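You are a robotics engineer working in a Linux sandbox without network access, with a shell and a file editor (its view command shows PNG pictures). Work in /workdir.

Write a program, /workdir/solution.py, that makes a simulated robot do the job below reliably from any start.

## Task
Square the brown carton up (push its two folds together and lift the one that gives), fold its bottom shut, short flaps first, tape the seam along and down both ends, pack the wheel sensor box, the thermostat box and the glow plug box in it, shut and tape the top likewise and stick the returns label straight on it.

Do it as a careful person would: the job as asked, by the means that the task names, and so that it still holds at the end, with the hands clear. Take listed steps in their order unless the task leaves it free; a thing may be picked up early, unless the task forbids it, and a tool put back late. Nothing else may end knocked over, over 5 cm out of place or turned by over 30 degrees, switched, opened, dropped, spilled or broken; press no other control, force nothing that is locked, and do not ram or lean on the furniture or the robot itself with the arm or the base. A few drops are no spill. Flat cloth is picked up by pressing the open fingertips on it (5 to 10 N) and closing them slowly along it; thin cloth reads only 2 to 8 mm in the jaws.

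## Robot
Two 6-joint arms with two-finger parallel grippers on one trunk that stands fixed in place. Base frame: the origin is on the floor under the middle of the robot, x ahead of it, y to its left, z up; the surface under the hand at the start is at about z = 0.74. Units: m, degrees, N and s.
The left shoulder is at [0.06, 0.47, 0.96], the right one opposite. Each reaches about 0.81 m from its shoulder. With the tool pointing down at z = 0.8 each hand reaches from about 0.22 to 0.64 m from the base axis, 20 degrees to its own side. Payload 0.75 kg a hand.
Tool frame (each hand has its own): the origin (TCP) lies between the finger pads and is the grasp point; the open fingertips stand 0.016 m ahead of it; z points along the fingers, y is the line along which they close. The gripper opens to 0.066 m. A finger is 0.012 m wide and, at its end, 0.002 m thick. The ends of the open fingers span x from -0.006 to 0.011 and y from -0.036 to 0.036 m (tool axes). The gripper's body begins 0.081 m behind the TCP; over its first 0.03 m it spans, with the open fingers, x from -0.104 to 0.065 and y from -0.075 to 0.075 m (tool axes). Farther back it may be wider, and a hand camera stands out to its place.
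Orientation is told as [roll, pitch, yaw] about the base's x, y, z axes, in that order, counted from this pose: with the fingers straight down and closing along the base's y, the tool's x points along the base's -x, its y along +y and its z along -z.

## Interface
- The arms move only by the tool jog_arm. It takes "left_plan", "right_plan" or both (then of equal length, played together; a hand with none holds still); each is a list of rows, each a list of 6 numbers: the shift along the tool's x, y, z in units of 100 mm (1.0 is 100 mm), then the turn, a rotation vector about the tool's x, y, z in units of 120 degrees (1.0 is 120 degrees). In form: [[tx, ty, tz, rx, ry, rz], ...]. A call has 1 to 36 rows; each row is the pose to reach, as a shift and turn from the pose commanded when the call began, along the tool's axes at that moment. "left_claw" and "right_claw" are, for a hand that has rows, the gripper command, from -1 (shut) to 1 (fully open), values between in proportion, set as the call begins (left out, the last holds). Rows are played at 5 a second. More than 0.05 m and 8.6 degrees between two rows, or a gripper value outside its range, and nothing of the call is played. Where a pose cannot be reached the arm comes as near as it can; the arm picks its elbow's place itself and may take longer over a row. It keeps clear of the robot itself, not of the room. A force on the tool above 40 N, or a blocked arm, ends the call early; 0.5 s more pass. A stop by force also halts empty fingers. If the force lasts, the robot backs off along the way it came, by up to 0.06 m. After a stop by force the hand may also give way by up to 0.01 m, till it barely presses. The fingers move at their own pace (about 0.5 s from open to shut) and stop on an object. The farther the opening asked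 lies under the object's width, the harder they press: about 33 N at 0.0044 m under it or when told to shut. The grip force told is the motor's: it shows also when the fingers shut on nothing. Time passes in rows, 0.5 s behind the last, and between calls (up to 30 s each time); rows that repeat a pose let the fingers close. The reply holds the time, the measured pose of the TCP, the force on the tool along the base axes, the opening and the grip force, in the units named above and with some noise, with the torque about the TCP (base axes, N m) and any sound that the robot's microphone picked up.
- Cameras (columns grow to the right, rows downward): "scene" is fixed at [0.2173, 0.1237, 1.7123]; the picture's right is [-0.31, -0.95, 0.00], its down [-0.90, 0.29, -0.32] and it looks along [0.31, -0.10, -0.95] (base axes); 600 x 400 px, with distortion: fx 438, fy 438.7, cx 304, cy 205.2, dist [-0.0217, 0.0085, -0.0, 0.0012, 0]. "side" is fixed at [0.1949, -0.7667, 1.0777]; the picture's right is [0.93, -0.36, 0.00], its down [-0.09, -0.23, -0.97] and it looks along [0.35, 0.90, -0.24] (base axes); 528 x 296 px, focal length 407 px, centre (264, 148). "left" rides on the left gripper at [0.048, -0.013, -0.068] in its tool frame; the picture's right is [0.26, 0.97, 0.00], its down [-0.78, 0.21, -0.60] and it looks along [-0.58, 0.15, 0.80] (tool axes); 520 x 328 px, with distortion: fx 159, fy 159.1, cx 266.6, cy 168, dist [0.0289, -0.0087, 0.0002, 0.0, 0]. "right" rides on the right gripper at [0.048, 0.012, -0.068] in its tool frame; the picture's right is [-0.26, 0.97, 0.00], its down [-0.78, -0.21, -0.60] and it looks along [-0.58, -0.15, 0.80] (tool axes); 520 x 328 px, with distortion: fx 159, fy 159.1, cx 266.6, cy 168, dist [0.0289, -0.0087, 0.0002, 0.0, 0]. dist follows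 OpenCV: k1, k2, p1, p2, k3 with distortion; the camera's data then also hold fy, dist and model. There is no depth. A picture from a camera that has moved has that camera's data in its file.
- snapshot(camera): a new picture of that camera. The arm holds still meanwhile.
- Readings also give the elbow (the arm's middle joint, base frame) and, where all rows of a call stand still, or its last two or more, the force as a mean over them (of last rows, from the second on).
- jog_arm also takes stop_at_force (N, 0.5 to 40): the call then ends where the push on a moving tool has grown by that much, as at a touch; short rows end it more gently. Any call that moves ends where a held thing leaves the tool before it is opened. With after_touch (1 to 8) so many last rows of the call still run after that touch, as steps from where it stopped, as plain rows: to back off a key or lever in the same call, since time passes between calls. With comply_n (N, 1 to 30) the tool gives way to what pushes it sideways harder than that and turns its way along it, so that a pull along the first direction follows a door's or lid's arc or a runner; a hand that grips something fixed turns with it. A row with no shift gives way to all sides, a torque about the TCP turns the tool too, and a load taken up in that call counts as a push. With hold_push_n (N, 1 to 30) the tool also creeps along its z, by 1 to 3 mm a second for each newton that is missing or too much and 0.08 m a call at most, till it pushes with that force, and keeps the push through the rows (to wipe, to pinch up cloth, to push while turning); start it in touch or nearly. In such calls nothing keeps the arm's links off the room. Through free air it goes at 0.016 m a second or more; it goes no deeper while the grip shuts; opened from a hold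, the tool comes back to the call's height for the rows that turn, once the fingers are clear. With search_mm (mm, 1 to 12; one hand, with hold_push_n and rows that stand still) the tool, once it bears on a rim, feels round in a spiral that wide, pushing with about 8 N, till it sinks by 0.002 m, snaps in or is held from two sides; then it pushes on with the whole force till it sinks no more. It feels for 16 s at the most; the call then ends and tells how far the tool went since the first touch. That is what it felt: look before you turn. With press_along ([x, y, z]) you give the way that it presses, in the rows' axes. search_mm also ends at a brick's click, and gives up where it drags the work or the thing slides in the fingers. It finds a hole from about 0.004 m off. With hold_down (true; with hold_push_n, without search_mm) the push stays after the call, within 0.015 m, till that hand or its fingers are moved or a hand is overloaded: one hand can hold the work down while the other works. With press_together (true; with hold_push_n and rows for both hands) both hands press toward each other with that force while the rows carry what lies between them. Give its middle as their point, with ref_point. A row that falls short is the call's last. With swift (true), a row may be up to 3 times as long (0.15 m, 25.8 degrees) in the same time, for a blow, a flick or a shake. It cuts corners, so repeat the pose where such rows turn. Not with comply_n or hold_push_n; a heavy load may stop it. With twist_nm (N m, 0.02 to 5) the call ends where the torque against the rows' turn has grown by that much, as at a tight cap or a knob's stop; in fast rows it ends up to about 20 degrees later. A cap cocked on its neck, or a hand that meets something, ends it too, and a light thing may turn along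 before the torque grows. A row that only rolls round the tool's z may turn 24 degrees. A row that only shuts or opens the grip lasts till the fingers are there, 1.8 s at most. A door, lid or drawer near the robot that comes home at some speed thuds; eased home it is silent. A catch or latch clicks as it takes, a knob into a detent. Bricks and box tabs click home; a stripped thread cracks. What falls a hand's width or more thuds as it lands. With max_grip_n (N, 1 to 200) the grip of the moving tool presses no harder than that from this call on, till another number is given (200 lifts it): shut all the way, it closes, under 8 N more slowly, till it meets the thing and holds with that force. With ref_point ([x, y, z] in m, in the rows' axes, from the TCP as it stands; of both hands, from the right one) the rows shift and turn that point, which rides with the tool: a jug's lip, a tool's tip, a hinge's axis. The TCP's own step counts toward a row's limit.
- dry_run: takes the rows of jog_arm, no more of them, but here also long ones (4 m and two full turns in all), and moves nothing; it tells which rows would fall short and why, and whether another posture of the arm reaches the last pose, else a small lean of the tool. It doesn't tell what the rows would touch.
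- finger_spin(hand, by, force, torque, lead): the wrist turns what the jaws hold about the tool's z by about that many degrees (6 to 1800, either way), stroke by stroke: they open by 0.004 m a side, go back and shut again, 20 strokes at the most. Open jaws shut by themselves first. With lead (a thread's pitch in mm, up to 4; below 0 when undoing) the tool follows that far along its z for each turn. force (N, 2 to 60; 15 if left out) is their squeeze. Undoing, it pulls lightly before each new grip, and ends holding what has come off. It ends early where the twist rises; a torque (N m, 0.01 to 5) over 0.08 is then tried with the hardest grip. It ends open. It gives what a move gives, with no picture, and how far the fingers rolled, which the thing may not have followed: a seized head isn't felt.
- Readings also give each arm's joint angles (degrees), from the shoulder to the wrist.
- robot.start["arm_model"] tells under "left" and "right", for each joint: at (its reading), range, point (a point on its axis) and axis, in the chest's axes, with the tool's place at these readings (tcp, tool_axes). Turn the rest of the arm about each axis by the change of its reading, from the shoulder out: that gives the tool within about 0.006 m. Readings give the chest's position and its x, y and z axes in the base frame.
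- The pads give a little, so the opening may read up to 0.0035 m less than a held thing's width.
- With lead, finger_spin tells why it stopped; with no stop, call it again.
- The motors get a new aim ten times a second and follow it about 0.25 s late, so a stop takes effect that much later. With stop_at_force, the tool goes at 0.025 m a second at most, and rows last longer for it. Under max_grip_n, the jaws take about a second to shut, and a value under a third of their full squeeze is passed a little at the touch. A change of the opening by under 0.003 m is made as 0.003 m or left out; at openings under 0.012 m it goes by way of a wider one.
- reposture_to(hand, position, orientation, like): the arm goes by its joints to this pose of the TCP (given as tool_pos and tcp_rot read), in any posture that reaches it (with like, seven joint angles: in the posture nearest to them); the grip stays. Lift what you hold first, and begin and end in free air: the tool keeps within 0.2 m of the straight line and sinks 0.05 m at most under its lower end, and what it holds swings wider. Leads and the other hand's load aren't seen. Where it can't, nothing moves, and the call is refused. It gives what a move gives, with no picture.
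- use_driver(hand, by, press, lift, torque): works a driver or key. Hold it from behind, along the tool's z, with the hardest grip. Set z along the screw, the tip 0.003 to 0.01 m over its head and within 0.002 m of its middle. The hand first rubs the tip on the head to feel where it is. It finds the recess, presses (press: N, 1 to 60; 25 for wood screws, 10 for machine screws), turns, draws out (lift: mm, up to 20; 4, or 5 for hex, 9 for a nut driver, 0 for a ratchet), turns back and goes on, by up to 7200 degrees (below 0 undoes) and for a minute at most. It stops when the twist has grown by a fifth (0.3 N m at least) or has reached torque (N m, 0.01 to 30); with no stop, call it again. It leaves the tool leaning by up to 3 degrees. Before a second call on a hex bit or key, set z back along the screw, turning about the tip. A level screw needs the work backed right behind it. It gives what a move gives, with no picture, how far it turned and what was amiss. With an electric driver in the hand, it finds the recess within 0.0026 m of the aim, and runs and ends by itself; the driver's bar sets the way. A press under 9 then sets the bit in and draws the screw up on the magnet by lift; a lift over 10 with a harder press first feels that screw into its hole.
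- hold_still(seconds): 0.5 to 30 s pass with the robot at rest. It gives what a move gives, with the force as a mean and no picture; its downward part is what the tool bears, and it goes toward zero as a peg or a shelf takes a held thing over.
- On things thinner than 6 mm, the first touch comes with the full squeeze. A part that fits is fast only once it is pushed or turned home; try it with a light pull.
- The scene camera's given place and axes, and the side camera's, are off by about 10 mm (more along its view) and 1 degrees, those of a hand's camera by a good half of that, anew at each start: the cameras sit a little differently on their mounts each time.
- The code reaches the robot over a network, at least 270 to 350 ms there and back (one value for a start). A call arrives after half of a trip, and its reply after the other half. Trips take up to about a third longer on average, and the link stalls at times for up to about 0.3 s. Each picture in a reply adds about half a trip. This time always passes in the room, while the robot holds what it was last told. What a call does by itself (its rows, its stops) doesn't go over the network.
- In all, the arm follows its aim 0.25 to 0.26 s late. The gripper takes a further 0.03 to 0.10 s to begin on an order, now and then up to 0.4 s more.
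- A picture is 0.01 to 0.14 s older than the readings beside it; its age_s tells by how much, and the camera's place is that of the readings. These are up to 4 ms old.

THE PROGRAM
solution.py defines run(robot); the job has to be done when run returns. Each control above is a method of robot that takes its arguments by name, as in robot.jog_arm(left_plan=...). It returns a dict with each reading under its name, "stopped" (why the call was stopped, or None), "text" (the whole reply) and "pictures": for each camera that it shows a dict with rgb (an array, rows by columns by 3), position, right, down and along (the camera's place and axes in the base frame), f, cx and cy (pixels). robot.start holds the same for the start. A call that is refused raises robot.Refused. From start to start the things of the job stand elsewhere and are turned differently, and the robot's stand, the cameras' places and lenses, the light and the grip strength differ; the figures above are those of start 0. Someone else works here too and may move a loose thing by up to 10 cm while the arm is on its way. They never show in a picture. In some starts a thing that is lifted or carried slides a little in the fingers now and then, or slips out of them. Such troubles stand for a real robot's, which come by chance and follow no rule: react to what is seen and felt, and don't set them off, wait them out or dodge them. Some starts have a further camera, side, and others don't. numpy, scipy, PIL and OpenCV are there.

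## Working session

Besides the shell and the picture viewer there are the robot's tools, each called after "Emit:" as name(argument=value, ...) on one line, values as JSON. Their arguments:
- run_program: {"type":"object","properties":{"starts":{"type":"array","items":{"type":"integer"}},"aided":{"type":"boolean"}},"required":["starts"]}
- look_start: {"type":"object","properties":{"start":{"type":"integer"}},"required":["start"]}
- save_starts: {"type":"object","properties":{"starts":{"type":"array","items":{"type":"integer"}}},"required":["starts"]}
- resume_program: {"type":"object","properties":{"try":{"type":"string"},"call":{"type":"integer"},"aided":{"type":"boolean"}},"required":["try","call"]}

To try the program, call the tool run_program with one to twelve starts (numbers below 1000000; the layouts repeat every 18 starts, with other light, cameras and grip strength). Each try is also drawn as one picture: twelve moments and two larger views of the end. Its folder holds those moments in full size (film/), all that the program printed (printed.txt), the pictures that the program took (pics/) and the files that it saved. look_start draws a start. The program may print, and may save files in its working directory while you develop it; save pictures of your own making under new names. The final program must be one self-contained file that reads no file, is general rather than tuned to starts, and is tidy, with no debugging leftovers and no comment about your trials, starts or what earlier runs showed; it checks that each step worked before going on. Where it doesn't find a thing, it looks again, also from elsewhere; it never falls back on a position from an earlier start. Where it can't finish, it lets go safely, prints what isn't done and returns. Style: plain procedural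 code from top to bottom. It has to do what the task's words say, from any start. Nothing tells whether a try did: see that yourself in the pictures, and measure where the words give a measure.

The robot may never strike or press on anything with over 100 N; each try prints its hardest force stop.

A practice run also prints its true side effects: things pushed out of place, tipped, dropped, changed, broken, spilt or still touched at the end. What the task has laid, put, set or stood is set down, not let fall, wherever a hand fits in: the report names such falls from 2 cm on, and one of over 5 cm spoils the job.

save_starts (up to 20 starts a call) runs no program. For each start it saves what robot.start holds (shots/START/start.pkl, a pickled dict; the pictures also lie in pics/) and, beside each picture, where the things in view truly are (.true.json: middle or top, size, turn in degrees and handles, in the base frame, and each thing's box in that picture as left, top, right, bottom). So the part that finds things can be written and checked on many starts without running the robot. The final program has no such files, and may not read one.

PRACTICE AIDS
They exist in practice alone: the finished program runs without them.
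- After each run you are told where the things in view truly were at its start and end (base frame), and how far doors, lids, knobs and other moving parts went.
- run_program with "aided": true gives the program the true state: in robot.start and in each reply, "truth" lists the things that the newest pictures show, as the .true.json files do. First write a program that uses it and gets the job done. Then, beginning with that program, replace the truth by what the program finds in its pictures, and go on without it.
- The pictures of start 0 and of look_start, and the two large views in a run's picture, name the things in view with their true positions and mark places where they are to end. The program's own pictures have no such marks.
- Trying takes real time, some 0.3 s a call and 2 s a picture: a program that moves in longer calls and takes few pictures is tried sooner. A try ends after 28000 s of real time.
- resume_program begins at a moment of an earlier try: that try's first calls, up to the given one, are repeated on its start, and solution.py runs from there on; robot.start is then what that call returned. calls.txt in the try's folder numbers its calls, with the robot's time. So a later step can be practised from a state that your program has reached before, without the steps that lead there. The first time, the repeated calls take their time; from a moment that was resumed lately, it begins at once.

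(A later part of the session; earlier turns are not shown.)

View /workdir/v/a.png

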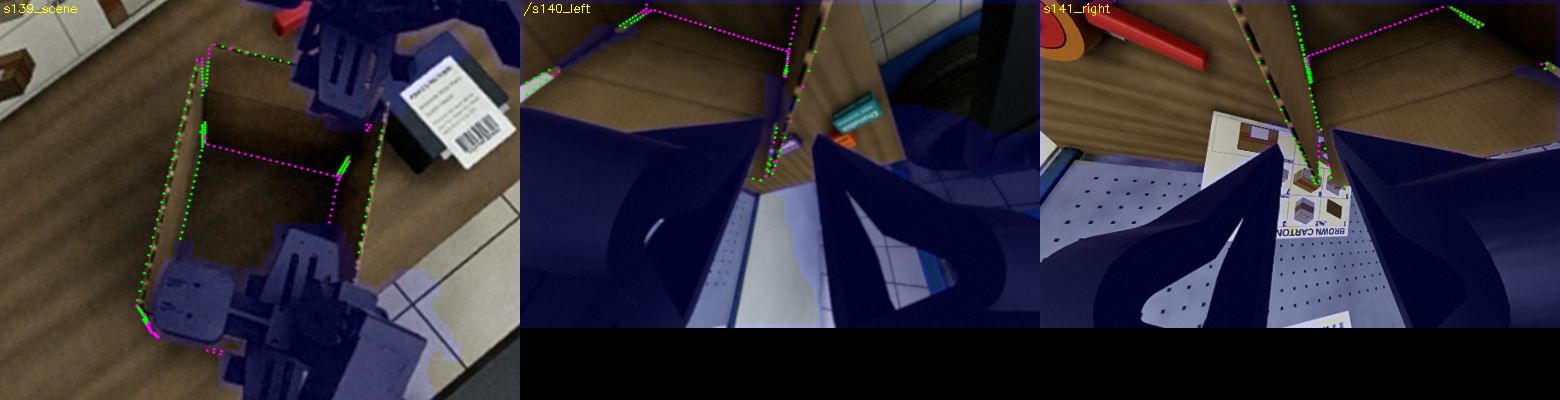

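```bash
cd /workdir && wc -l src/*.py && cat src/0_geometry.py src/1_things.py src/2_arm.py
```

```text
   87 src/0_geometry.py
   96 src/1_things.py
  412 src/2_arm.py
  230 src/3_sight.py
  166 src/4_find.py
  240 src/5_carton.py
  252 src/6_seal.py
  270 src/7_pack.py
   97 src/8_job.py
 1850 total
"""Square up, tape, pack, shut and label a returns carton with two arms."""
from collections import namedtuple
from functools import cache, partial
from itertools import groupby, product
from types import SimpleNamespace

import cv2
import numpy as np
from scipy.ndimage import maximum_filter
from scipy.spatial.transform import Rotation

# ---------------------------------------------------------------- geometry
# Lengths are in m and angles in degrees. A pose is a pair (position, rotation matrix).

X, Y, Z = np.eye(3)
SIDE = {"left": 1, "right": -1}
DOWN = np.diag([-1.0, 1.0, -1.0])
BENCH = 0.74
norm = np.linalg.norm


class Trouble(Exception):
    """A step did not go as planned."""


def vec(*parts):
    return np.array(parts, float)


def unit(v):
    return v / norm(v, axis=-1, keepdims=True)


def sin(deg):
    return np.sin(np.radians(deg))


def cos(deg):
    return np.cos(np.radians(deg))


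def heading(v):
    return np.degrees(np.arctan2(v[1], v[0]))


def wrap(deg, period=360):
    return (deg + period / 2) % period - period / 2


def spin(axis, deg=1.0):
    return Rotation.from_rotvec(np.multiply.outer(deg, axis), degrees=True).as_matrix()


def turn_between(a, b):
    """The rotation vector, in the axes of a, that turns a into b."""
    return Rotation.from_matrix(a.T @ b).as_rotvec(degrees=True)


def alike(a, b, leeway=1.0):
    return norm(a[0] - b[0]) < 0.014 * leeway and norm(turn_between(a[1], b[1])) < 10 * leeway


def blend(a, b, share):
    return a[0] + (b[0] - a[0]) * share, a[1] @ spin(turn_between(a[1], b[1]), share)


def compose(a, b):
    """Pose b, given in the axes of pose a, in the axes that a is given in."""
    return a[0] + a[1] @ b[0], a[1] @ b[1]


def inverse(a):
    return -a[0] @ a[1], a[1].T


def shifted(pose, shift):
    return pose[0] + shift, pose[1]


def pointing(azimuth, dip, roll=0):
    """Tool axes with the fingers along an azimuth, dipped below level, and the camera under them."""
    return spin(Z, azimuth) @ spin(Y, dip - 90) @ DOWN @ spin(Z, roll)


def tip_at(point, axes, x=0.0, y=0.0):
    """The tool pose that puts the spot (x, y) of the fingertips' plane on a point."""
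    return point - axes @ vec(x, y, 0.016), axes
# ---------------------------------------------------------------- the things
# A thing is a list of blocks in its own axes. Its state holds its place, its roll, pitch and yaw,
# and the angles of its creases. The state of a held thing counts from the tool.

LONG, WIDE, TALL, FLAP, BOARD = 0.24, 0.17, 0.101, 0.086, 0.0037
END, FLANK = (LONG + BOARD) / 2, (WIDE + BOARD) / 2
LONG_HINGE, SHORT_HINGE = TALL / 2, TALL / 2 - 0.004
WALL, LID = END + BOARD / 2, LONG_HINGE + BOARD / 2
ROLLER = 0.012
BOXES = {"wheel sensor box": ("teal", vec(0.095, 0.052, 0.036)),
         "thermostat box": ("orange", vec(0.075, 0.055, 0.04)),
         "glow plug box": ("purple", vec(0.11, 0.046, 0.028))}
# Where a state holds what. Each end of the carton lists its two short flaps, then its two long ones.
PITCH, YAW, SHEAR = 4, 5, 6
FLAPS = {-1: [7, 8, 9, 10], 1: [11, 12, 13, 14]}

Block = namedtuple("Block", "middle half colour axes sides", defaults=(None, np.eye(3), 4))


def carton_blocks(state):
    """Eight flaps and four walls. The seam runs along y and the top faces z."""
    slant = vec(-sin(state[SHEAR]), -cos(state[SHEAR]), 0)
    sides = [(-s * slant, WIDE, s * Y * LONG / 2, SHORT_HINGE) for s in (1, -1)]
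    sides += [(s * Y, LONG, s * slant * WIDE / 2, LONG_HINGE) for s in (-1, 1)]
    walls, flaps = [], []
    for along, width, inside, hinge in sides:
        axes = np.c_[along, -Z, np.cross(Z, along)]
        walls.append(Block(inside + axes[:, 2] * BOARD / 2, vec(width / 2, hinge, BOARD / 2), "brown", axes))
    for end in FLAPS:
        for wall, angle in zip(walls, state[FLAPS[end]]):
            axes = wall.axes @ spin(X, end * angle)
            middle = wall.middle + end * (Z * wall.half[1] - axes[:, 1] * FLAP / 2)
            flaps.append(Block(middle, vec(wall.half[0] - 0.0025, FLAP / 2, BOARD / 2), "brown", axes))
    return flaps + walls


def gun_blocks(_):
    """Hub, roll, handle and roller. The roller is at the origin and the handle runs along x."""
    return [Block(vec(0.1025, 0.06, 0), vec(0.036, 0.036, 0.025), "red", sides=24),
            Block(vec(0.1025, 0.06, 0), vec(0.0543, 0.0543, 0.0238), "orange", sides=24),
            Block(vec(0.2265, 0.033, 0), vec(0.065, 0.0096, 0.0155), "red"),
            Block(vec(0.003, 0.006, 0), vec(0.017, 0.02, 0.029))]


def label_blocks(_):
    return [Block(vec(0, 0, 0), vec(0.057, 0.038, 0.0002), "white")]


def feeder_blocks(_):
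    return [Block(vec(0, 0, 0), vec(0.058, 0.059, 0.036), "slate")]


def leaflet_blocks(_):
    """The leaning board, from the middle of its lower edge."""
    axes = spin(Y, -60)
    return [Block(axes[:, 0] * 0.1515 + Z * 0.004, vec(0.1515, 0.2105, 0.001), "white", axes)]


def box_blocks(name, state):
    """A box; of one that lies in the carton, only its top, as its sides are in the dark there."""
    colour, size = BOXES[name]
    if state[2] - size[2] / 2 > BENCH + BOARD:
        return [Block(Z * size / 2, size / 2 * (1, 1, 0.01), colour)]
    return [Block(vec(0, 0, 0), size / 2, colour)]


SHAPES = {"carton": carton_blocks, "gun": gun_blocks, "label": label_blocks, "feeder": feeder_blocks,
          "leaflet": leaflet_blocks, **{name: partial(box_blocks, name) for name in BOXES}}


def thing(shape, *state):
    return SimpleNamespace(shape=shape, state=vec(*state), holder=None, home=None)


def pose_of(state):
    return state[:3].copy(), Rotation.from_euler("xyz", state[3:6], degrees=True).as_matrix()


def set_pose(state, pose):
    state[:6] = *pose[0], *Rotation.from_matrix(pose[1]).as_euler("xyz", degrees=True)


def resting_height(name, state):
    """How high a thing's origin is when, turned as in a state, it has its lowest corner on the bench."""
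    up = pose_of(state)[1][2]
    return BENCH - min(block.middle @ up - abs(up @ block.axes) @ block.half for block in SHAPES[name](state))


def on_bench(name, state):
    state = vec(*state)
    state[2] = resting_height(name, state)
    return state


things = {}
job = SimpleNamespace(placed=[], failures=0)
# ---------------------------------------------------------------- the arms

LINKS = np.array([[0, 0, 0], [0.05955, 0, 0.3], [0, 0, 0.3], [0, 0, 0], [0, 0, 0], [0, 0, 0.1997]])
ROWS = 36
LOW = vec(-175, -104, 2, -175, -105, -175)
HIGH = vec(175, 70, 160, 175, 126, 175)
LEVERS = vec(1.5, 1.5, 1.2, 0.8, 1, 0.8)
# Balls (x, y, z, radius) in tool axes that cover the hand's body and one shut finger.
BODY = np.array([[-0.08, 0, -0.112, 0.033], [-0.045, 0, -0.12, 0.028], [0.048, 0, -0.08, 0.026],
                 [0, 0.033, -0.108, 0.03], [0, -0.033, -0.108, 0.03], [0, 0, -0.148, 0.042],
                 [0, 0, -0.197, 0.036]])
FINGER = np.array([[0, 0.002, 0.01, 0.005], [0.003, 0.005, -0.01, 0.009],
                   [0.008, 0.01, -0.035, 0.015], [0.008, 0.019, -0.066, 0.025]])

arm = {hand: SimpleNamespace(
    q=None,                  # the joint readings that the last move was meant to give
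    aim=None,                # the joint angles of the commanded pose
    lag=np.zeros(6),         # on which side of its friction each joint rests, -1 to 1
    fix=np.zeros(12),        # offsets of the joints, and shift (mm) and turn of the camera
    weight=0.0,              # of what is held, N
    held=np.zeros((0, 4)),   # balls that cover what is held, the first at its middle
) for hand in SIDE}
link = SimpleNamespace(robot=None, now={}, heard="")
TRUNK = Block(vec(0, 0, 0.5), vec(0.178, 0.7, 0.338))
FIXTURES = {"bench": Block(vec(0.7, 0, BENCH - 0.1), vec(0.53, 1, 0.1)),
            "rack": Block(vec(0, 0.9, 1), vec(0.5, 0.3, 1))}


def call(control, **arguments):
    reply = getattr(link.robot, control)(**arguments)
    link.now.update(reply)
    link.heard += "".join(line for line in reply["text"].splitlines() if line.startswith("heard"))
    return reply


def shoulder(hand):
    return vec(0.06, 0.47 * SIDE[hand], 0.96)


def chain(hand, q):
    """The joints' points and the TCP, the joints' axes, and the tool's axes, for one or many postures."""
    roll = -SIDE[hand] * Z
    points, axes, frame = [shoulder(hand) + 0 * q[..., :3]], [], np.eye(3)
    for i, axis in enumerate((roll, Y, Y, roll, Y, roll)):
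        frame = frame @ spin(axis, q[..., i])
        axes.append(frame @ axis)
        points.append(points[-1] + frame @ LINKS[i])
    return points, axes, frame


def tool(hand, q):
    points, _, frame = chain(hand, q)
    return points[-1], frame


def postures(hand, pose):
    """The two postures that give a tool pose, or none."""
    wrist = pose[0] - pose[1] @ LINKS[5] - shoulder(hand)
    span, upper, fore = norm(wrist), norm(LINKS[1]), norm(LINKS[2])
    if span >= upper + fore:
        return []
    crook = np.degrees(np.arctan2(LINKS[1, 0], LINKS[1, 2]))
    elbow = np.degrees(np.arccos((span**2 - upper**2 - fore**2) / (2 * upper * fore))) + crook
    lean = np.degrees(np.arccos(wrist[2] / span)
                      - np.arccos((span**2 + upper**2 - fore**2) / (2 * upper * span))) - crook
    m = (spin(Z, heading(wrist)) @ spin(Y, lean + elbow)).T @ pose[1]
    a, b, c = heading(m[:, 2]), np.degrees(np.arccos(min(m[2, 2], 1))), heading(m[2] * [-1, 1, 0])
    s = -SIDE[hand]
    return [vec(s * heading(wrist), lean, elbow, s * wrap(a + k), b * cos(k), s * wrap(c + k)) for k in (0, 180)]


def posture_near(hand, pose, q):
    found = [q + wrap(other - q) for other in postures(hand, pose)]
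    if not found:
        raise Trouble(f"a pose is out of the {hand} hand's reach")
    return min(found, key=lambda other: abs(other - q).sum())


def read_pose(hand):
    angles = link.now[hand + "_tcp_rot"]
    return vec(*link.now[hand + "_tool_pos"]), Rotation.from_euler("xyz", angles, degrees=True).as_matrix() @ DOWN


def read_joints(hand):
    """The joint readings, refined by the finer reading of the tool's pose."""
    coarse = np.delete(link.now[hand + "_joint angles"], 2)
    return posture_near(hand, read_pose(hand), coarse) if postures(hand, read_pose(hand)) else coarse


def opening(hand):
    return link.now[hand + "_opening"]


def actual(hand):
    """Where the tool is."""
    return tool(hand, read_joints(hand) + arm[hand].fix[:6])


def meant_joints(hand):
    return arm[hand].q + arm[hand].fix[:6]


def meant(hand, shift=0):
    """Where the tool was last sent, or a pose shifted from there."""
    position, axes = tool(hand, meant_joints(hand))
    return position + shift, axes


def gravity(hand, q):
    """The torque that the weights of an arm and its load put on each joint."""
    points, axes, frame = chain(hand, q)
    weights = [(1, 7.8, (points[1] + points[2]) / 2), (2, 7.8, (points[2] + points[3]) / 2),
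               (4, 9.8, points[4] + frame[:, 2] * 0.08)]
    weights += [(5, arm[hand].weight, points[6] + frame @ ball[:3]) for ball in arm[hand].held[:1]]
    return vec(*[sum(weight * np.cross(axes[j], middle - points[j])[2]
                     for last, weight, middle in weights if j <= last) for j in range(6)])


def aim_for(hand, q, lag):
    """The joint angles to aim at so that the soft joints, with their sag and friction, come to read q."""
    torque = gravity(hand, q)
    sag = torque * vec(0, 0.18, 0.08, 0.5, 0.35, 0.5)
    friction = vec(0.19, 0.54, 0.14, 0.2, 0.25, 0.2) + abs(torque) * vec(0, 0.075, 0.075, 0.1, 0.15, 0)
    return q + sag + lag * friction


def settle(hand):
    """Take the readings of a hand that hangs free as the start of its next move."""
    arm[hand].q = read_joints(hand)
    arm[hand].aim = aim_for(hand, arm[hand].q, arm[hand].lag)


def rows_between(hand, aim, end):
    """How many rows a step takes. A heavily loaded shoulder stalls unless it lifts slowly."""
    a, b = tool(hand, aim), tool(hand, end)
    fastest = np.interp(abs(gravity(hand, aim)[1]), (10.5, 11.7, 12.5), (9, 2, 0.35))
    return 1 + int(max(norm(b[0] - a[0]) / 0.047, norm(turn_between(a[1], b[1])) / 8.2, (aim - end)[1] / fastest))


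def follow(paths, **options):
    """Play lists of postures, one for each hand, as rows."""
    rows = {hand: [(arm[hand].q, arm[hand].lag, arm[hand].aim)] for hand in paths}
    for step in zip(*paths.values()):
        ends = {}
        for hand, q in zip(paths, step):
            q = q - arm[hand].fix[:6]
            before, lag, aim = rows[hand][-1]
            lag = np.clip(lag + (q - before) / 0.08, -1, 1)
            ends[hand] = q, lag, aim, aim_for(hand, q, lag)
        parts = max(rows_between(hand, *ends[hand][2:]) for hand in paths)
        for hand, (q, lag, aim, end) in ends.items():
            rows[hand] += [(q, lag, between) for between in np.linspace(aim, end, parts + 1)[1:]]
    for first in range(1, max(map(len, rows.values())), ROWS):
        for hand in paths:
            origin, frame = tool(hand, arm[hand].aim)
            poses = [tool(hand, aim) for _, _, aim in rows[hand][first:first + ROWS]]
            options[hand + "_plan"] = [np.r_[(position - origin) @ frame * 10, turn_between(frame, axes) / 120].tolist()
                                       for position, axes in poses]
        reply = call("jog_arm", **options)
        if reply["stopped"] or "out of reach" in reply["text"]:
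            for hand in paths:
                arm[hand].lag = -np.tanh(gravity(hand, read_joints(hand)))
                settle(hand)
            raise Trouble(reply["stopped"] or "a move fell short")
        for hand in paths:
            arm[hand].q, arm[hand].lag, arm[hand].aim = rows[hand][first:first + ROWS][-1]


def swing(hand, path):
    """Follow postures with one arm. Rows cannot take the wrist through straight, so there it goes by its joints."""
    path = [q for q in path[:-1] if abs(q - arm[hand].fix[:6])[4] > 4] + [path[-1]]
    for side, part in groupby(path, key=lambda q: q[4] > arm[hand].fix[4]):
        part = list(part)
        if side != (arm[hand].q[4] > 0):
            q = part[0] - arm[hand].fix[:6]
            aim = aim_for(hand, q, arm[hand].lag)
            position, axes = tool(hand, aim)
            call("reposture_to", hand=hand, position=position.tolist(), like=np.insert(q, 2, 0).tolist(),
                 orientation=Rotation.from_matrix(axes @ DOWN).as_euler("xyz", degrees=True).tolist())
            arm[hand].q, arm[hand].aim = q, aim
        follow({hand: part})


def claw(width):
    return float(np.clip(width / 0.033 - 1, -1, 1))


def move(ways, step=0.02, turn=6, pause=0, free=False, jaws=None, **options):
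    """Take one hand or both along straight lines through a pose or a list of poses.

    With free, the hands are known to end in free air. jaws is the opening to set.
    """
    paths = {hand: [meant_joints(hand)] for hand in ways}
    for stage in zip(*[way if isinstance(way, list) else [way] for way in ways.values()]):
        legs = {hand: (tool(hand, paths[hand][-1]), pose) for hand, pose in zip(ways, stage)}
        count = 1 + int(max(max(norm(b[0] - a[0]) / step, norm(turn_between(a[1], b[1])) / turn)
                            for a, b in legs.values()))
        for (hand, (a, b)), k in product(legs.items(), range(count)):
            paths[hand].append(posture_near(hand, blend(a, b, (k + 1) / count), paths[hand][-1]))
    if jaws is not None:
        options.update({hand + "_claw": claw(jaws) for hand in ways})
    follow({hand: path[1:] + path[-1:] * pause for hand, path in paths.items()}, **options)
    if free:
        for hand in ways:
            settle(hand)


def balls(hand, q, jaws=None):
    """Middles and radii of balls that cover the forearm, the hand and its load, for many postures."""
    finger = FINGER + vec(0, (opening(hand) if jaws is None else jaws) / 2, 0, 0)
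    local = np.vstack([BODY, finger, finger * [1, -1, 1, 1], arm[hand].held])
    points, _, frames = chain(hand, q)
    forearm = np.stack([points[3] + (points[2] - points[3]) * k / 6 for k in range(1, 7)], axis=1)
    middles = points[6][:, None] + np.einsum("nij,kj->nki", frames, local[:, :3])
    return np.concatenate([middles, forearm], axis=1), np.r_[local[:, 3], [0.032] * 6]


def place(name, joints=None):
    """The pose of a thing; of a held one, with its arm at these joint readings or else where it was sent."""
    pose, hand = pose_of(things[name].state), things[name].holder
    if hand is None:
        return pose
    return compose(tool(hand, (joints[hand] if joints else arm[hand].q) + arm[hand].fix[:6]), pose)


def blocks(name, joints=None):
    """The blocks of a thing or fixture in the base frame."""
    if name in FIXTURES:
        return [FIXTURES[name]]
    position, axes = place(name, joints)
    return [block._replace(middle=position + axes @ block.middle, axes=axes @ block.axes)
            for block in things[name].shape(things[name].state)]


def distance(points, block):
    beyond = abs((points - block.middle) @ block.axes) - block.half
    return norm(np.maximum(beyond, 0), axis=-1) + np.minimum(beyond.max(axis=-1), 0)


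def gaps(hand, q, jaws=None, ignore=()):
    """For many postures, the gap to each block around and to the robot, which judges its trunk by the readings."""
    middles, radii = balls(hand, q, jaws)
    around = [*FIXTURES, *[name for name in things if not things[name].holder]]
    found = [distance(middles, block) for name in around if name not in ignore for block in blocks(name)]
    found.append(distance(balls(hand, q - arm[hand].fix[:6], jaws)[0], TRUNK))
    found.append(norm(middles - shoulder(hand) + Z * 0.04, axis=2) - 0.11)
    for other in SIDE:
        if other != hand and other not in ignore:
            theirs, sizes = balls(other, meant_joints(other)[None])
            found.append((norm(middles[:, :, None] - theirs, axis=3) - sizes).min(axis=2) - 0.012)
    return (np.array(found) - radii).min(axis=2).T


def postures_along(hand, poses, start):
    path = [start]
    for pose in poses:
        path.append(posture_near(hand, pose, path[-1]))
    return np.array(path[1:])


def best_posture(hand, poses, jaws=None, ignore=()):
    """The posture from which a hand best gets through some poses, and the room it has (below 0: none)."""
    dense = poses[:1] + [blend(a, b, k / 3) for a, b in zip(poses, poses[1:]) for k in (1, 2, 3)]
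    found = [(None, -np.inf)]
    if all(postures(hand, pose) for pose in dense):
        for start in sorted(postures(hand, poses[0]), key=lambda q: norm(q - arm[hand].q)):
            path = postures_along(hand, dense, start)
            read = path - arm[hand].fix[:6]
            spare = min((read - LOW).min() - 4, (HIGH - read).min() - 4, read[:, 2].min() - 22,
                        (read[:, 4] * np.sign(start[4])).min() - 5, (path[:, 4] * np.sign(start[4])).min() - 5)
            if spare > 0:
                found.append((start, min(0.012, spare / 400, gaps(hand, path, jaws, ignore).min())))
    return max(found, key=lambda pair: pair[1])


def room(hand, poses, jaws=None, touching=("carton",)):
    """How much room a hand has along some poses, apart from what it is meant to touch."""
    return best_posture(hand, poses, jaws, ("bench", *touching, *SIDE))[1]


def roomiest(hand, ways, jaws=None, touching=("carton",)):
    """The first of some ways that leaves a hand enough room, or else the best of them."""
    return max(ways, key=lambda way: min(room(hand, way, jaws, touching), 0.008))


def between_postures(a, b, step):
    """Postures from a to b. Where the wrist passes through straight, it alone moves."""
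    stops = [a, b]
    if a[4] * b[4] < 0:
        straight = a + (b - a) * a[4] / (a[4] - b[4])
        stops[1:1] = [straight + np.eye(6)[4] * np.clip(end[4], -8, 8) for end in (a, b)]
    return np.vstack([np.linspace(a, b, 2 + int(norm((b - a) * LEVERS) / step))[1:]
                      for a, b in zip(stops, stops[1:])])


def route(hand, start, end):
    """Postures through which an arm gets from start to end clear of everything: two trees grow till they meet."""
    least = np.minimum(0.02, gaps(hand, np.array([start, end])).min(axis=0) - 0.002)

    def clear(a, b):
        return (gaps(hand, between_postures(a, b, 2.5)) > least).all()

    def nearest(tree, q):
        return min(tree, key=lambda branch: norm((branch[-1] - q) * LEVERS))

    def cut_corners(path):
        path = np.vstack([path[0], *[np.linspace(a, b, 6)[1:] for a, b in zip(path, path[1:])]])
        kept = [0]
        while kept[-1] < len(path) - 1:
            ahead = (k for k in range(len(path) - 1, kept[-1], -1) if clear(path[kept[-1]], path[k]))
            kept.append(next((k for k in ahead if abs(path[k][4]) > 12 or k == len(path) - 1), kept[-1] // 5 * 5 + 5))
        return path[kept]

    if clear(start, end):
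        return [start, end]
    dice, trees, found = np.random.default_rng(int(link.now["time_s"])), ([[start]], [[end]]), []
    for count in range(2400):
        own, other = trees[count % 2], trees[1 - count % 2]
        aim = start + dice.uniform(-0.3, 1.3, 1).clip(0, 1) * (end - start)
        aim += dice.normal([0, -8, -3, 0, 0, 0], 12) * dice.uniform(1, 1.5 + count / 300)
        branch = nearest(own, aim)
        via = branch[-1] + (aim - branch[-1]) * min(1, dice.choice((8, 20, 60)) / norm(aim - branch[-1]))
        via = via.clip(LOW + [8, 8, 23, 8, 8, 8], HIGH - 6)
        if max(via[4] * np.sign([start[4], end[4]])) > 12 and clear(branch[-1], via):
            own.append(branch + [via])
            if clear(via, nearest(other, via)[-1]):
                found.append(cut_corners(cut_corners(nearest(trees[1], via) + nearest(trees[0], via)[::-1])[::-1]))
        if len(found) > 8 - count / 50 and found:
            return min(found, key=lambda path: norm(np.diff(path, axis=0) * LEVERS, axis=1).sum())
    raise Trouble(f"the {hand} arm finds no clear way")


def withdraw(hand):
    """Take a hand that is close to something straight away from it."""
    position, axes = meant(hand)
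    now = gaps(hand, meant_joints(hand)[None])[0]
    if now.min() > 0.015:
        return
    found = []
    for direction in (Z, -axes[:, 2], Z - axes[:, 2], *(spin(Z, np.arange(0, 360, 45)) @ vec(1, 0, 0.5))):
        way = [(position + unit(direction) * far, axes) for far in (0.005, 0.01, 0.02, 0.035, 0.05)]
        if postures(hand, way[-1]):
            path = postures_along(hand, way, meant_joints(hand))
            after = gaps(hand, path)
            worse = np.minimum(after - np.minimum(now, 0.005), 0).min()
            found.append((((path > LOW + 3) & (path < HIGH - 3)).all(), after[-1].min() + 5 * worse, way[-1]))
    move({hand: max(found, key=lambda option: option[:2])[2]}, step=0.008, free=True)


def travel(hand, end):
    """Bring an arm through free air to a posture, more slowly with a load."""
    if abs(meant_joints(hand) - end).max() > 10:
        withdraw(hand)
    stops = route(hand, meant_joints(hand), end)
    swing(hand, np.vstack([between_postures(a, b, 45 / (5 + arm[hand].weight)) for a, b in zip(stops, stops[1:])]))
    settle(hand)
    if abs(meant_joints(hand) - end).max() > 45:
        raise Trouble(f"the {hand} arm took another posture")


def set_jaws(hands, width, pause=3, **options):
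    move({hand: meant(hand) for hand in hands}, jaws=width, pause=pause, **options)


def grip(hands, force, least, most):
    """Shut the jaws, and open them again unless they stop on something of the expected width."""
    before = min(map(opening, hands))
    set_jaws(hands, 0, pause=9, max_grip_n=force)
    for hand in hands:
        if not least <= opening(hand) <= most:
            set_jaws(hands, before)
            raise Trouble(f"the {hand} hand got no proper grip")


def begin_way(hand, poses, jaws=None, touching=("carton",)):
    """Bring a hand to the first of some poses, in a posture that serves for them all."""
    end, space = best_posture(hand, poses, jaws, ("bench", *touching, *SIDE))
    if space < -0.004:
        raise Trouble(f"the {hand} hand has no room or reach for its work")
    if jaws is not None and abs(jaws - opening(hand)) > 0.003:
        withdraw(hand)
        set_jaws([hand], jaws, pause=2, max_grip_n=200)
    travel(hand, end)


def rest(hand):
    """Park a hand beside its shoulder, out of the scene camera's view of the bench."""
    pose = vec(0.24, 0.47 * SIDE[hand], 1.0), pointing(0, 85)
    if not alike(meant(hand), pose):
        begin_way(hand, [pose])


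def hold(hand, name, weight):
    """Note that a thing now rides with a hand."""
    state = things[name].state
    things[name].home, things[name].holder, arm[hand].weight = pose_of(state), hand, weight
    set_pose(state, compose(inverse(actual(hand)), pose_of(state)))
    position, axes = pose_of(state)
    cover = []
    for block in things[name].shape(state):
        radius, longest = np.median(block.half), block.half.argmax()
        ends = np.linspace(-1, 1, 1 + 2 * int(block.half.max() / radius / 1.3)) * (block.half.max() - 0.8 * radius)
        cover += [np.r_[position + axes @ (block.middle + block.axes[:, longest] * end), radius * 1.1]
                  for end in sorted(ends * (len(ends) > 1), key=abs)]
    arm[hand].held = np.array(cover)


def unhold(name):
    """Note that a thing no longer rides with its hand."""
    hand = things[name].holder
    set_pose(things[name].state, place(name))
    things[name].holder, arm[hand].weight, arm[hand].held = None, 0.0, np.zeros((0, 4))
```

```bash
cd /workdir && cat src/3_sight.py src/4_find.py
```

```text
# ---------------------------------------------------------------- seeing
# Things are found by laying the outlines of their blocks on the edges in the pictures.

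# Lowest and highest hue, saturation and brightness, once a camera's colour cast is taken out.
COLOURS = {"brown": ((22, 0.28, 0.08), (48, 1, 2)), "orange": ((13, 0.64, 0.07), (40, 1, 2)),
           "red": ((-15, 0.2, 0.12), (11, 1, 2)), "teal": ((160, 0.3, 0.05), (205, 1, 2)),
           "purple": ((245, 0.25, 0.1), (290, 1, 2)), "white": ((-60, 0, 0.55), (300, 0.2, 2)),
           "slate": ((170, 0.05, 0), (260, 0.7, 0.45)),
           "dark": ((-60, 0, 0), (300, 1, 0.12)), "grey": ((-60, 0, 0), (300, 0.25, 0.55))}
BROWN = vec(1.25, 1, 0.66)
scene_fix = np.zeros(6)
tints = {camera: [BROWN] for camera in ("scene", *SIDE)}


def without_cast(view, rgb):
    """A picture with its colours scaled so that what the camera has seen of the bench has the usual brown."""
    spots = np.array(list(product(np.linspace(0.33, 0.62, 10), np.linspace(-0.5, 0.5, 33), [BENCH])))
    colours = sample(rgb * (1 - arms_in(view))[..., None], project(view, spots))
    tints[view.camera] += [colour / colour[1] for colour in colours if colour[1] > 0.15]
    return rgb * np.float32(BROWN / np.median(tints[view.camera], axis=0))


def snapshot(camera, shrink=1):
    """A new picture with all that is needed to measure in it. Shrinking sharpens what is too near to be in focus."""
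    picture = call("snapshot", camera=camera)["pictures"][camera]
    rgb = cv2.resize(np.float32(picture["rgb"]) / 255, None, fx=1 / shrink, fy=1 / shrink, interpolation=cv2.INTER_AREA)
    mount = vec(*picture["position"]), np.c_[picture["right"], picture["down"], picture["along"]]
    view = SimpleNamespace(
        camera=camera, mount=compose(inverse(read_pose(camera)), mount) if camera in SIDE else mount,
        focal=vec(picture["f"], picture.get("fy", picture["f"])) / shrink,
        centre=(vec(picture["cx"], picture["cy"]) + 0.5) / shrink - 0.5,
        lens=picture.get("dist", [0] * 4)[:4], joints={hand: read_joints(hand) for hand in SIDE}, shape=rgb.shape[:2])
    rgb = without_cast(view, cv2.GaussianBlur(rgb, (0, 0), 0.6))
    hsv = cv2.cvtColor(rgb, cv2.COLOR_RGB2HSV)
    hsv[..., 0] = (hsv[..., 0] + 60) % 360 - 60
    view.lab = cv2.cvtColor(rgb.clip(0, 1), cv2.COLOR_RGB2LAB) * np.float32([1, 1.5, 1.5])
    view.shows = {name: np.float32(cv2.inRange(hsv, *limits) > 0) for name, limits in COLOURS.items()}
    for lettered in ("teal", "purple"):
        solid = cv2.morphologyEx(view.shows[lettered], cv2.MORPH_OPEN, np.ones((3, 3)))
        view.shows[lettered] = np.maximum(view.shows[lettered], cv2.morphologyEx(solid, cv2.MORPH_CLOSE, np.ones((13, 13))))
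    arms = arms_in(view) * np.maximum(view.shows["dark"], view.shows["grey"])
    view.free = 1 - cv2.dilate(cv2.erode(arms, np.ones((3, 3))), np.ones((1 + 8 // shrink,) * 2), borderValue=1)
    return view


def eye(view):
    """The pose of the camera that took a view."""
    if view.camera not in SIDE:
        return compose(view.mount, (scene_fix[:3] / 1000, spin(scene_fix[3:])))
    fix = arm[view.camera].fix
    return compose(tool(view.camera, view.joints[view.camera] + fix[:6]),
                   (view.mount[0] + fix[6:9] / 1000, spin(fix[9:]) @ view.mount[1]))


def project(view, points):
    position, axes = eye(view)
    local = (points - position) @ axes
    x, y = np.moveaxis(local[..., :2] / np.maximum(local[..., 2:], 1e-3), -1, 0)
    (k1, k2, p1, p2), r2 = view.lens, np.minimum(x * x + y * y, 4.5)
    gain = 1 + r2 * (k1 + r2 * k2) + 2 * np.clip(p1 * y + p2 * x, -0.1, 0.1)
    return np.stack([x * gain + p2 * r2, y * gain + p1 * r2], axis=-1) * view.focal + view.centre


def sample(image, pixels):
    """An image's values at a list or a table of pixels; 0 outside it."""
    values = np.zeros(pixels.shape[:-1] + image.shape[2:], np.float32)
    if len(pixels):
        values.flat = cv2.remap(image, np.float32(pixels).reshape(len(pixels), -1, 2), None, cv2.INTER_LINEAR)
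    return values


def arms_in(view):
    """A mask of where the arms may show."""
    position, axes = eye(view)
    rows, columns = view.shape
    grid = (np.dstack(np.meshgrid(np.arange(2, columns, 4), np.arange(2, rows, 4))) - view.centre) / view.focal
    rays = unit(np.dstack([grid, np.ones(grid.shape[:2])])) @ axes.T
    mask = np.zeros(grid.shape[:2], np.float32)
    for hand, q in view.joints.items():
        middles, radii = balls(hand, (q + arm[hand].fix[:6])[None])
        away = middles[0] - position
        along = np.maximum(rays @ away.T, 0)
        spans = norm(away, axis=1)
        mask[(spans**2 - along**2 < np.minimum(radii + 0.015, spans * 0.7)**2 * (spans > radii)).any(axis=2)] = 1
    return cv2.resize(mask, (columns, rows), interpolation=cv2.INTER_NEAREST)


@cache
def edge_spots(half, sides, spacing):
    """Spots along the edges of a block: place, direction and the two faces that meet there."""
    angles = np.arange(sides) * 360 / sides
    faces = spin(Z, angles) @ X / half
    corners = spin(Z, angles - 180 / sides) @ X * half / cos(180 / sides)
    spots = []
    for k in range(sides):
        up = Z * half[2]
        edges = [(corners[k - 1] + s * up, corners[k] + s * up, s * Z / half[2]) for s in (1, -1)]
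        for a, b, face in edges + [(corners[k] - up, corners[k] + up, faces[k])]:
            count = round(norm(b - a) / spacing)
            spots += [(a + (b - a) * (i + 0.5) / count, unit(b - a), faces[k - 1], face) for i in range(count)]
    return np.array(spots)


def ray_enters(position, rays, block):
    """At what multiple of their length some rays enter a block; infinite where they miss it."""
    start, steps = (position - block.middle) @ block.axes, rays @ block.axes + 1e-12
    enter = ((-np.sign(steps) * block.half - start) / steps).max(axis=1)
    leave = ((np.sign(steps) * block.half - start) / steps).min(axis=1)
    return np.where((enter < leave) & (leave > 0), enter, np.inf)


def outline(view, name):
    """The spots where the outline of a thing should show, with the way out of it in the picture."""
    position, parts, found = eye(view)[0], blocks(name, view.joints), []
    for index, block in enumerate(parts):
        spots = edge_spots(tuple(block.half), block.sides, 0.008 if norm(position - block.middle) > 0.1 else 0.002)
        facing = spots[:, 2:] @ ((position - block.middle) @ block.axes) > 1
        spots = spots[(facing[:, 0] != facing[:, 1]) & bool(block.colour)]
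        found.append((np.full(len(spots), index), spots[:, 0] / block.half, *(spots.swapaxes(0, 1)[:2] @ block.axes.T)))
    part, local, out, along = map(np.concatenate, zip(*found))
    points = np.array([block.middle for block in parts])[part] + out
    rays = points - position
    aside = unit(np.cross(rays, along))
    aside *= np.sign((aside * out).sum(axis=1, keepdims=True)) * norm(rays, axis=1, keepdims=True) / view.focal[0]
    keep = rays @ eye(view)[1][:, 2] > 0.02
    for index, block in enumerate(parts):
        parallel = np.array([abs(other.axes[:, 2] @ block.axes[:, 2]) > 0.95 for other in parts])[part]
        behind = (ray_enters(position, rays + aside, block) - 1) * norm(rays, axis=1)
        keep &= (part == index) | (behind > 0.05 * parallel * (name == "carton"))
    for block in [block for other in things if other != name for block in blocks(other, view.joints)]:
        keep &= ray_enters(position, rays, block) > 0.995
    pixels = project(view, points)
    normals = unit((project(view, points + along * 1e-4) - pixels)[:, ::-1] * [1, -1] + 1e-12)
    normals *= np.sign((normals * (project(view, points + aside) - pixels)).sum(axis=1, keepdims=True))
    return SimpleNamespace(part=part[keep], local=local[keep], points=points[keep], pixels=pixels[keep],
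                           normals=normals[keep], colours=np.array([block.colour for block in parts])[part[keep]])


def contrast(view, pixels, normals, colour):
    """How sharply a patch of a colour ends at some pixels, going along the normals."""
    across, along = (norm(sample(view.lab, pixels + step) - sample(view.lab, pixels - step), axis=-1)
                     for step in (normals * 0.7, normals[..., ::-1] * [0.7, -0.7]))
    inside, outside = (sample(view.shows[colour], pixels + normals * reach) for reach in (-1.5, 2))
    return np.maximum(across - along, 0) * inside * (1 - 0.9 * outside * (colour != "brown")) * sample(view.free, pixels)


def belief(strength):
    return strength**2 / (strength**2 + 6)


def match(view, name, window):
    """The outline's spots that the arms leave free, each with the edge found within some pixels of it."""
    spots = outline(view, name)
    free = sample(view.free, spots.pixels) > 0.5
    spots = SimpleNamespace(**{key: values[free] for key, values in vars(spots).items()})
    offsets = np.arange(-window, window + 0.1, 0.25 if window < 5 else 1)
    pixels = spots.pixels[:, None] + spots.normals[:, None] * offsets[:, None]
    strength = np.zeros(pixels.shape[:2])
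    for colour in set(spots.colours):
        own = spots.colours == colour
        strength[own] = contrast(view, pixels[own], spots.normals[own, None], colour)
    merit = belief(strength) * (strength >= maximum_filter(strength, (1, 7))) * np.exp(-(offsets / window)**2 / 2)
    spots.edges, spots.belief = pixels[np.arange(len(pixels)), merit.argmax(axis=1)], merit.max(axis=1)
    return spots


def agreement(views, name):
    """The share of a thing's outline that lies on edges. An outline that hardly shows counts for little."""
    beliefs = np.concatenate([match(view, name, 2).belief for view in views])
    return beliefs.sum() / (len(beliefs) + 6)


def fit(views, names, unknowns, windows):
    """Adjust unknowns, pairs of an array and how far off it may be, till the outlines lie on the edges."""
    slots = [(values, i, spreads[i]) for values, spreads in unknowns for i in np.flatnonzero(spreads)]
    gone = np.zeros(len(slots))

    def misses():
        parts = [Block(*map(np.array, zip(*blocks(name, views[0].joints)))) for name in names]
        found = []
        for view, matches in zip(views, marks):
            points = [block.middle[m.part] + np.einsum("nij,nj->ni", block.axes[m.part], m.local * block.half[m.part])
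                      for block, m in zip(parts, matches)]
            found.append(project(view, np.concatenate(points)))
        return ((np.concatenate(found) - edges) * normals).sum(axis=1)

    for window in windows:
        marks = [[match(view, name, window) for name in names] for view in views]
        edges, normals, beliefs = map(np.concatenate, zip(*[(m.edges, m.normals, m.belief) for row in marks for m in row]))
        now, slopes, step = misses(), [], np.zeros(len(slots))
        for values, i, spread in slots:
            values[i] += spread / 100
            slopes.append((misses() - now) * 100)
            values[i] -= spread / 100
        slopes = np.array(slopes)
        for _ in range(12):
            weighted = slopes * 0.3 * beliefs / (1 + ((now + step @ slopes) / (window / 3))**2) / (window / 2)**2
            step = -np.linalg.solve(weighted @ slopes.T + np.eye(len(slots)), weighted @ now + gone)
        gone += step
        for (values, i, spread), part in zip(slots, step):
            values[i] += spread * part


def search(view, name, reach):
    """The three states, within a reach in x, y and yaw, in which a thing's outline best suits a view."""
    state = things[name].state
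    guess = state.copy()
    size = max(norm(block.middle) + norm(block.half) for block in things[name].shape(state))
    xs, ys, yaws = (np.linspace(-limit, limit, 1 + 2 * int(limit / step + 0.5))
                    for limit, step in zip(reach, (0.007, 0.007, min(0.5 / size, 10))))
    shifts = np.stack(np.meshgrid(xs, ys, 0, indexing="ij"), axis=-1)[:, :, 0]
    grid = np.dstack(np.meshgrid(np.arange(view.shape[1]), np.arange(view.shape[0])))

    @cache
    def edge_map(colour, sector):
        edges = belief(contrast(view, grid, vec(cos(sector * 20), sin(sector * 20)), colour)) + 0.3 * (1 - view.free)
        return cv2.GaussianBlur(maximum_filter(cv2.blur(np.float32(edges), (2, 2)), 3), (0, 0), 1) - np.float32(0.3)

    scores = np.zeros((len(yaws), len(xs), len(ys)))
    for score, yaw in zip(scores, yaws):
        state[YAW] = guess[YAW] + yaw
        spots, first = outline(view, name), blocks(name)[0]
        likely = sample(cv2.blur(view.shows[first.colour], (15, 15)) + 1 - view.free, project(view, first.middle + shifts)) > 0.1
        chosen = slice(None, None, 1 + len(spots.points) // 120)
        for point, normal, colour in zip(spots.points[chosen], spots.normals[chosen], spots.colours[chosen]):
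            values = sample(edge_map(colour, round(heading(normal) / 20) % 18), project(view, point + shifts[likely]))
            score[likely] += values / len(spots.points[chosen])
    state[:] = guess
    peaks = np.argsort(-scores * (scores >= maximum_filter(scores, 5)), axis=None)[:3]
    return [guess + np.r_[shifts[i, j], 0, 0, yaws[k], 0 * guess[6:]] for k, i, j in zip(*np.unravel_index(peaks, scores.shape))]
# ---------------------------------------------------------------- finding the things

SURE = 0.55
# Where and how each thing is first looked for: a state, and how far in x, y and yaw it may be from that.
AREAS = {"carton": (on_bench("carton", [0.48, 0, 0, 0, 90, 0, 2] + [0] * 8), (0.2, 0.25, 45)),
         "gun": (on_bench("gun", [0.5, -0.45, 0, 180, 0, 90]), (0.3, 0.3, 70)),
         "label": (vec(0.45, -0.35, BENCH + 0.075, 0, 0, 0), (0.27, 0.27, 60)),
         "leaflet": (vec(0.75, 0, BENCH, 0, 0, 0), (0.22, 0.3, 35)),
         **{name: (on_bench(name, [0.5, 0.2, 0, 0, 0, 0]), (0.33, 0.5, 90)) for name in BOXES}}
# Viewpoints (x, y, z, azimuth, dip, roll) of the left hand; those of the right are their mirror images.
VIEWPOINTS = [(0.4, 0.4, 1.0, 0, 80, 0), (0.51, 0.31, 0.92, -120, 60, 0), (0.51, 0.16, 0.91, -120, 60, 0),
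              (0.34, 0.04, 0.91, 0, 60, 0), (0.37, 0.03, 0.92, 0, 60, 90), (0.32, 0.06, 0.89, 0, 40, 180),
              (0.33, 0.14, 0.89, 30, 40, 180), (0.47, 0.34, 0.9, -90, 40, 180), (0.51, 0.27, 0.93, -120, 60, 180)]


def scan_flaps(views, flaps):
    """Give some flaps the angles at which their outlines suit the views best."""
    state, angles, scores = things["carton"].state, np.arange(-26, 112, 4), []
    expected = state[flaps]
    for angle in angles:
        state[flaps] = angle
        merit = sum(np.bincount(m.part, m.belief - 0.45, 12) for m in [match(view, "carton", 3) for view in views])
        scores.append(merit[np.subtract(flaps, SHEAR + 1)] - abs(angle - expected) / 15)
    state[flaps] = angles[np.argmax(scores, axis=0)]


def polish(views, name):
    """Settle a thing's state on the edges near it, and tell how well it then agrees with the views."""
    state = things[name].state
    creases = 2 * (state[SHEAR:] < [180] + [80] * 8) * (state[SHEAR] > 10) if name == "carton" else []
    fit(views, [name], [(state, [0.01, 0.01, 0, 0, 0, 5, *creases])], (8, 5, 3, 2))
    return agreement(views, name)


def locate(views, name, guesses, reach, sure=SURE):
    """Give a thing the best state within reach of some guesses, if that is sure."""
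    state, found = things[name].state, [(sure, things[name].state.copy())]
    for guess in guesses:
        state[:] = guess
        for start in [guess] + search(views[0], name, reach):
            state[:] = start
            found.append((polish(views, name), state.copy()))
    score, state[:] = max(found, key=lambda pair: pair[0])
    return score > sure


def usual_reach(name):
    return 0.11, 0.11, 90 if name in BOXES else 30


def look(name, hands=(), guesses=None):
    """Find a thing anew, near where it is expected, and give the views that it was found in."""
    views = [snapshot(camera) for camera in ("scene", *hands)]
    guesses = guesses or [things[name].state.copy()]
    for view in sorted(views, key=lambda view: view.camera == "scene" and in_view(view, name) < 0.5):
        if locate([view] + [other for other in views if other is not view], name, guesses, usual_reach(name)):
            keep_track(views)
            return views
    raise Trouble(f"the {name} is not seen where it should be")


def keep_track(views):
    """Follow the things that wait on the bench, as they may have been moved."""
    for name in ("gun", "label", *BOXES):
        if not things[name].holder and name not in job.placed:
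            showing = [view for view in views if in_view(view, name) > 0.7][:1]
            if showing and agreement(showing, name) < SURE:
                locate(showing, name, [things[name].state.copy()], usual_reach(name), 0.65)
            if name == "label":
                place_feeder()


def in_view(view, name):
    """The share of a thing's outline that is in a picture and not behind an arm."""
    free = sample(view.free, outline(view, name).pixels)
    return free.sum() / max(len(free), 1)


def view_from(hand, viewpoint):
    """A list of the hand's view from a viewpoint; empty where there is no room."""
    x, y, z, azimuth, dip, roll = viewpoint
    way = [(vec(x, y * SIDE[hand], z), pointing(azimuth * SIDE[hand], dip, roll * SIDE[hand]))]
    if room(hand, way, 0.066, ()) < 0.01:
        return []
    begin_way(hand, way, 0.066, ())
    return [snapshot(hand)]


def hunt(name, guesses, reach):
    """Look for a thing with the arms out of the way, and then with the hands' cameras."""
    for hand in SIDE:
        rest(hand)
    found = locate([snapshot("scene")], name, guesses, reach)
    for hand in sorted(SIDE, key=lambda hand: -SIDE[hand] * guesses[0][1]):
        for viewpoint in (0.36, 0.4, 1.05, 0, 75, 0), (0.3, 0.28, 1.12, -50, 60, 0):
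            if not found:
                views = view_from(hand, viewpoint)
                found = views and locate(views, name, guesses, reach)
        rest(hand)
    if not found:
        raise Trouble(f"the {name} is not found")


def seek(name, guesses=None):
    """Find a thing anew while both hands are free."""
    guesses = guesses or [things[name].state.copy()]
    try:
        look(name, guesses=guesses)
    except Trouble:
        middle, reach = AREAS[name]
        hunt(name, *(([middle], reach) if name in BOXES else (guesses, (0.18, 0.18, 50))))


def approach(name, plan, jaws, touching=()):
    """Bring hands to the ways that a plan gives for a thing, and follow the thing if it moved meanwhile."""
    for _ in range(4):
        before, was = plan(), place(name)
        for hand, way in before.items():
            begin_way(hand, way, jaws, (name, *touching))
        look(name, before)
        ways = plan()
        if all(alike(ways[hand][0], way[0]) for hand, way in before.items()):
            return ways
        if alike(was, place(name), 0.25):
            return before
    raise Trouble(f"the {name} does not stay in its place")


def survey():
    """Find all things, and find the errors of the cameras and joints from many views of them."""
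    things.clear()
    for hand in SIDE:
        rest(hand)
    views = [snapshot("scene")]
    for name, (guess, reach) in AREAS.items():
        things[name] = thing(SHAPES[name], *guess)
        if not locate(views, name, [guess], reach):
            hunt(name, [guess], reach)
    for hand in SIDE:
        views += [view for viewpoint in VIEWPOINTS for view in view_from(hand, viewpoint)]
        rest(hand)
    errors = [(arm[hand].fix, [0.4, 0.4, 0.4, 3, 3, 3, 6, 6, 6, 0.5, 0.5, 0.5]) for hand in SIDE]
    places = [(found.state, [0.03, 0.03, 0, 0, 0, 3]) for found in things.values()]
    fit(views, list(things), errors + places + [(scene_fix, [12, 12, 20, 1, 1, 1])], (30, 30, 20, 20, 12, 8, 4, 3, 2, 2))
    if min(agreement(views, name) for name in things) < SURE:
        raise Trouble("the cameras do not agree on where the things are")
    place_feeder()


def place_feeder():
    position, axes = place("label")
    things["feeder"] = thing(feeder_blocks, *position + axes @ vec(0.026, 0, -0.038), 0, 0, heading(axes[:, 0]))


def look_in_hand(name, cameras=()):
    """See how a held thing sits between the fingers, in which it may have slid."""
    state, before, found = things[name].state, things[name].state.copy(), []
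    views = [snapshot(things[name].holder, 2), *map(snapshot, cameras)]
    for slide, tilt in product((0, -0.015, 0.015), (0, -10, 10)):
        set_pose(state, compose((X * slide, spin(Y, tilt)), pose_of(before)))
        fit(views, [name], [(state, [0.01, 0.0005, 0.015, 0.5, 5, 0.5])], (16, 12, 8, 4, 3))
        found.append((agreement(views, name), state.copy()))
    score, state[:] = max(found, key=lambda pair: pair[0])
    if score < 0.25:
        state[:] = before
        raise Trouble(f"the {name} is not seen in the hand")
```

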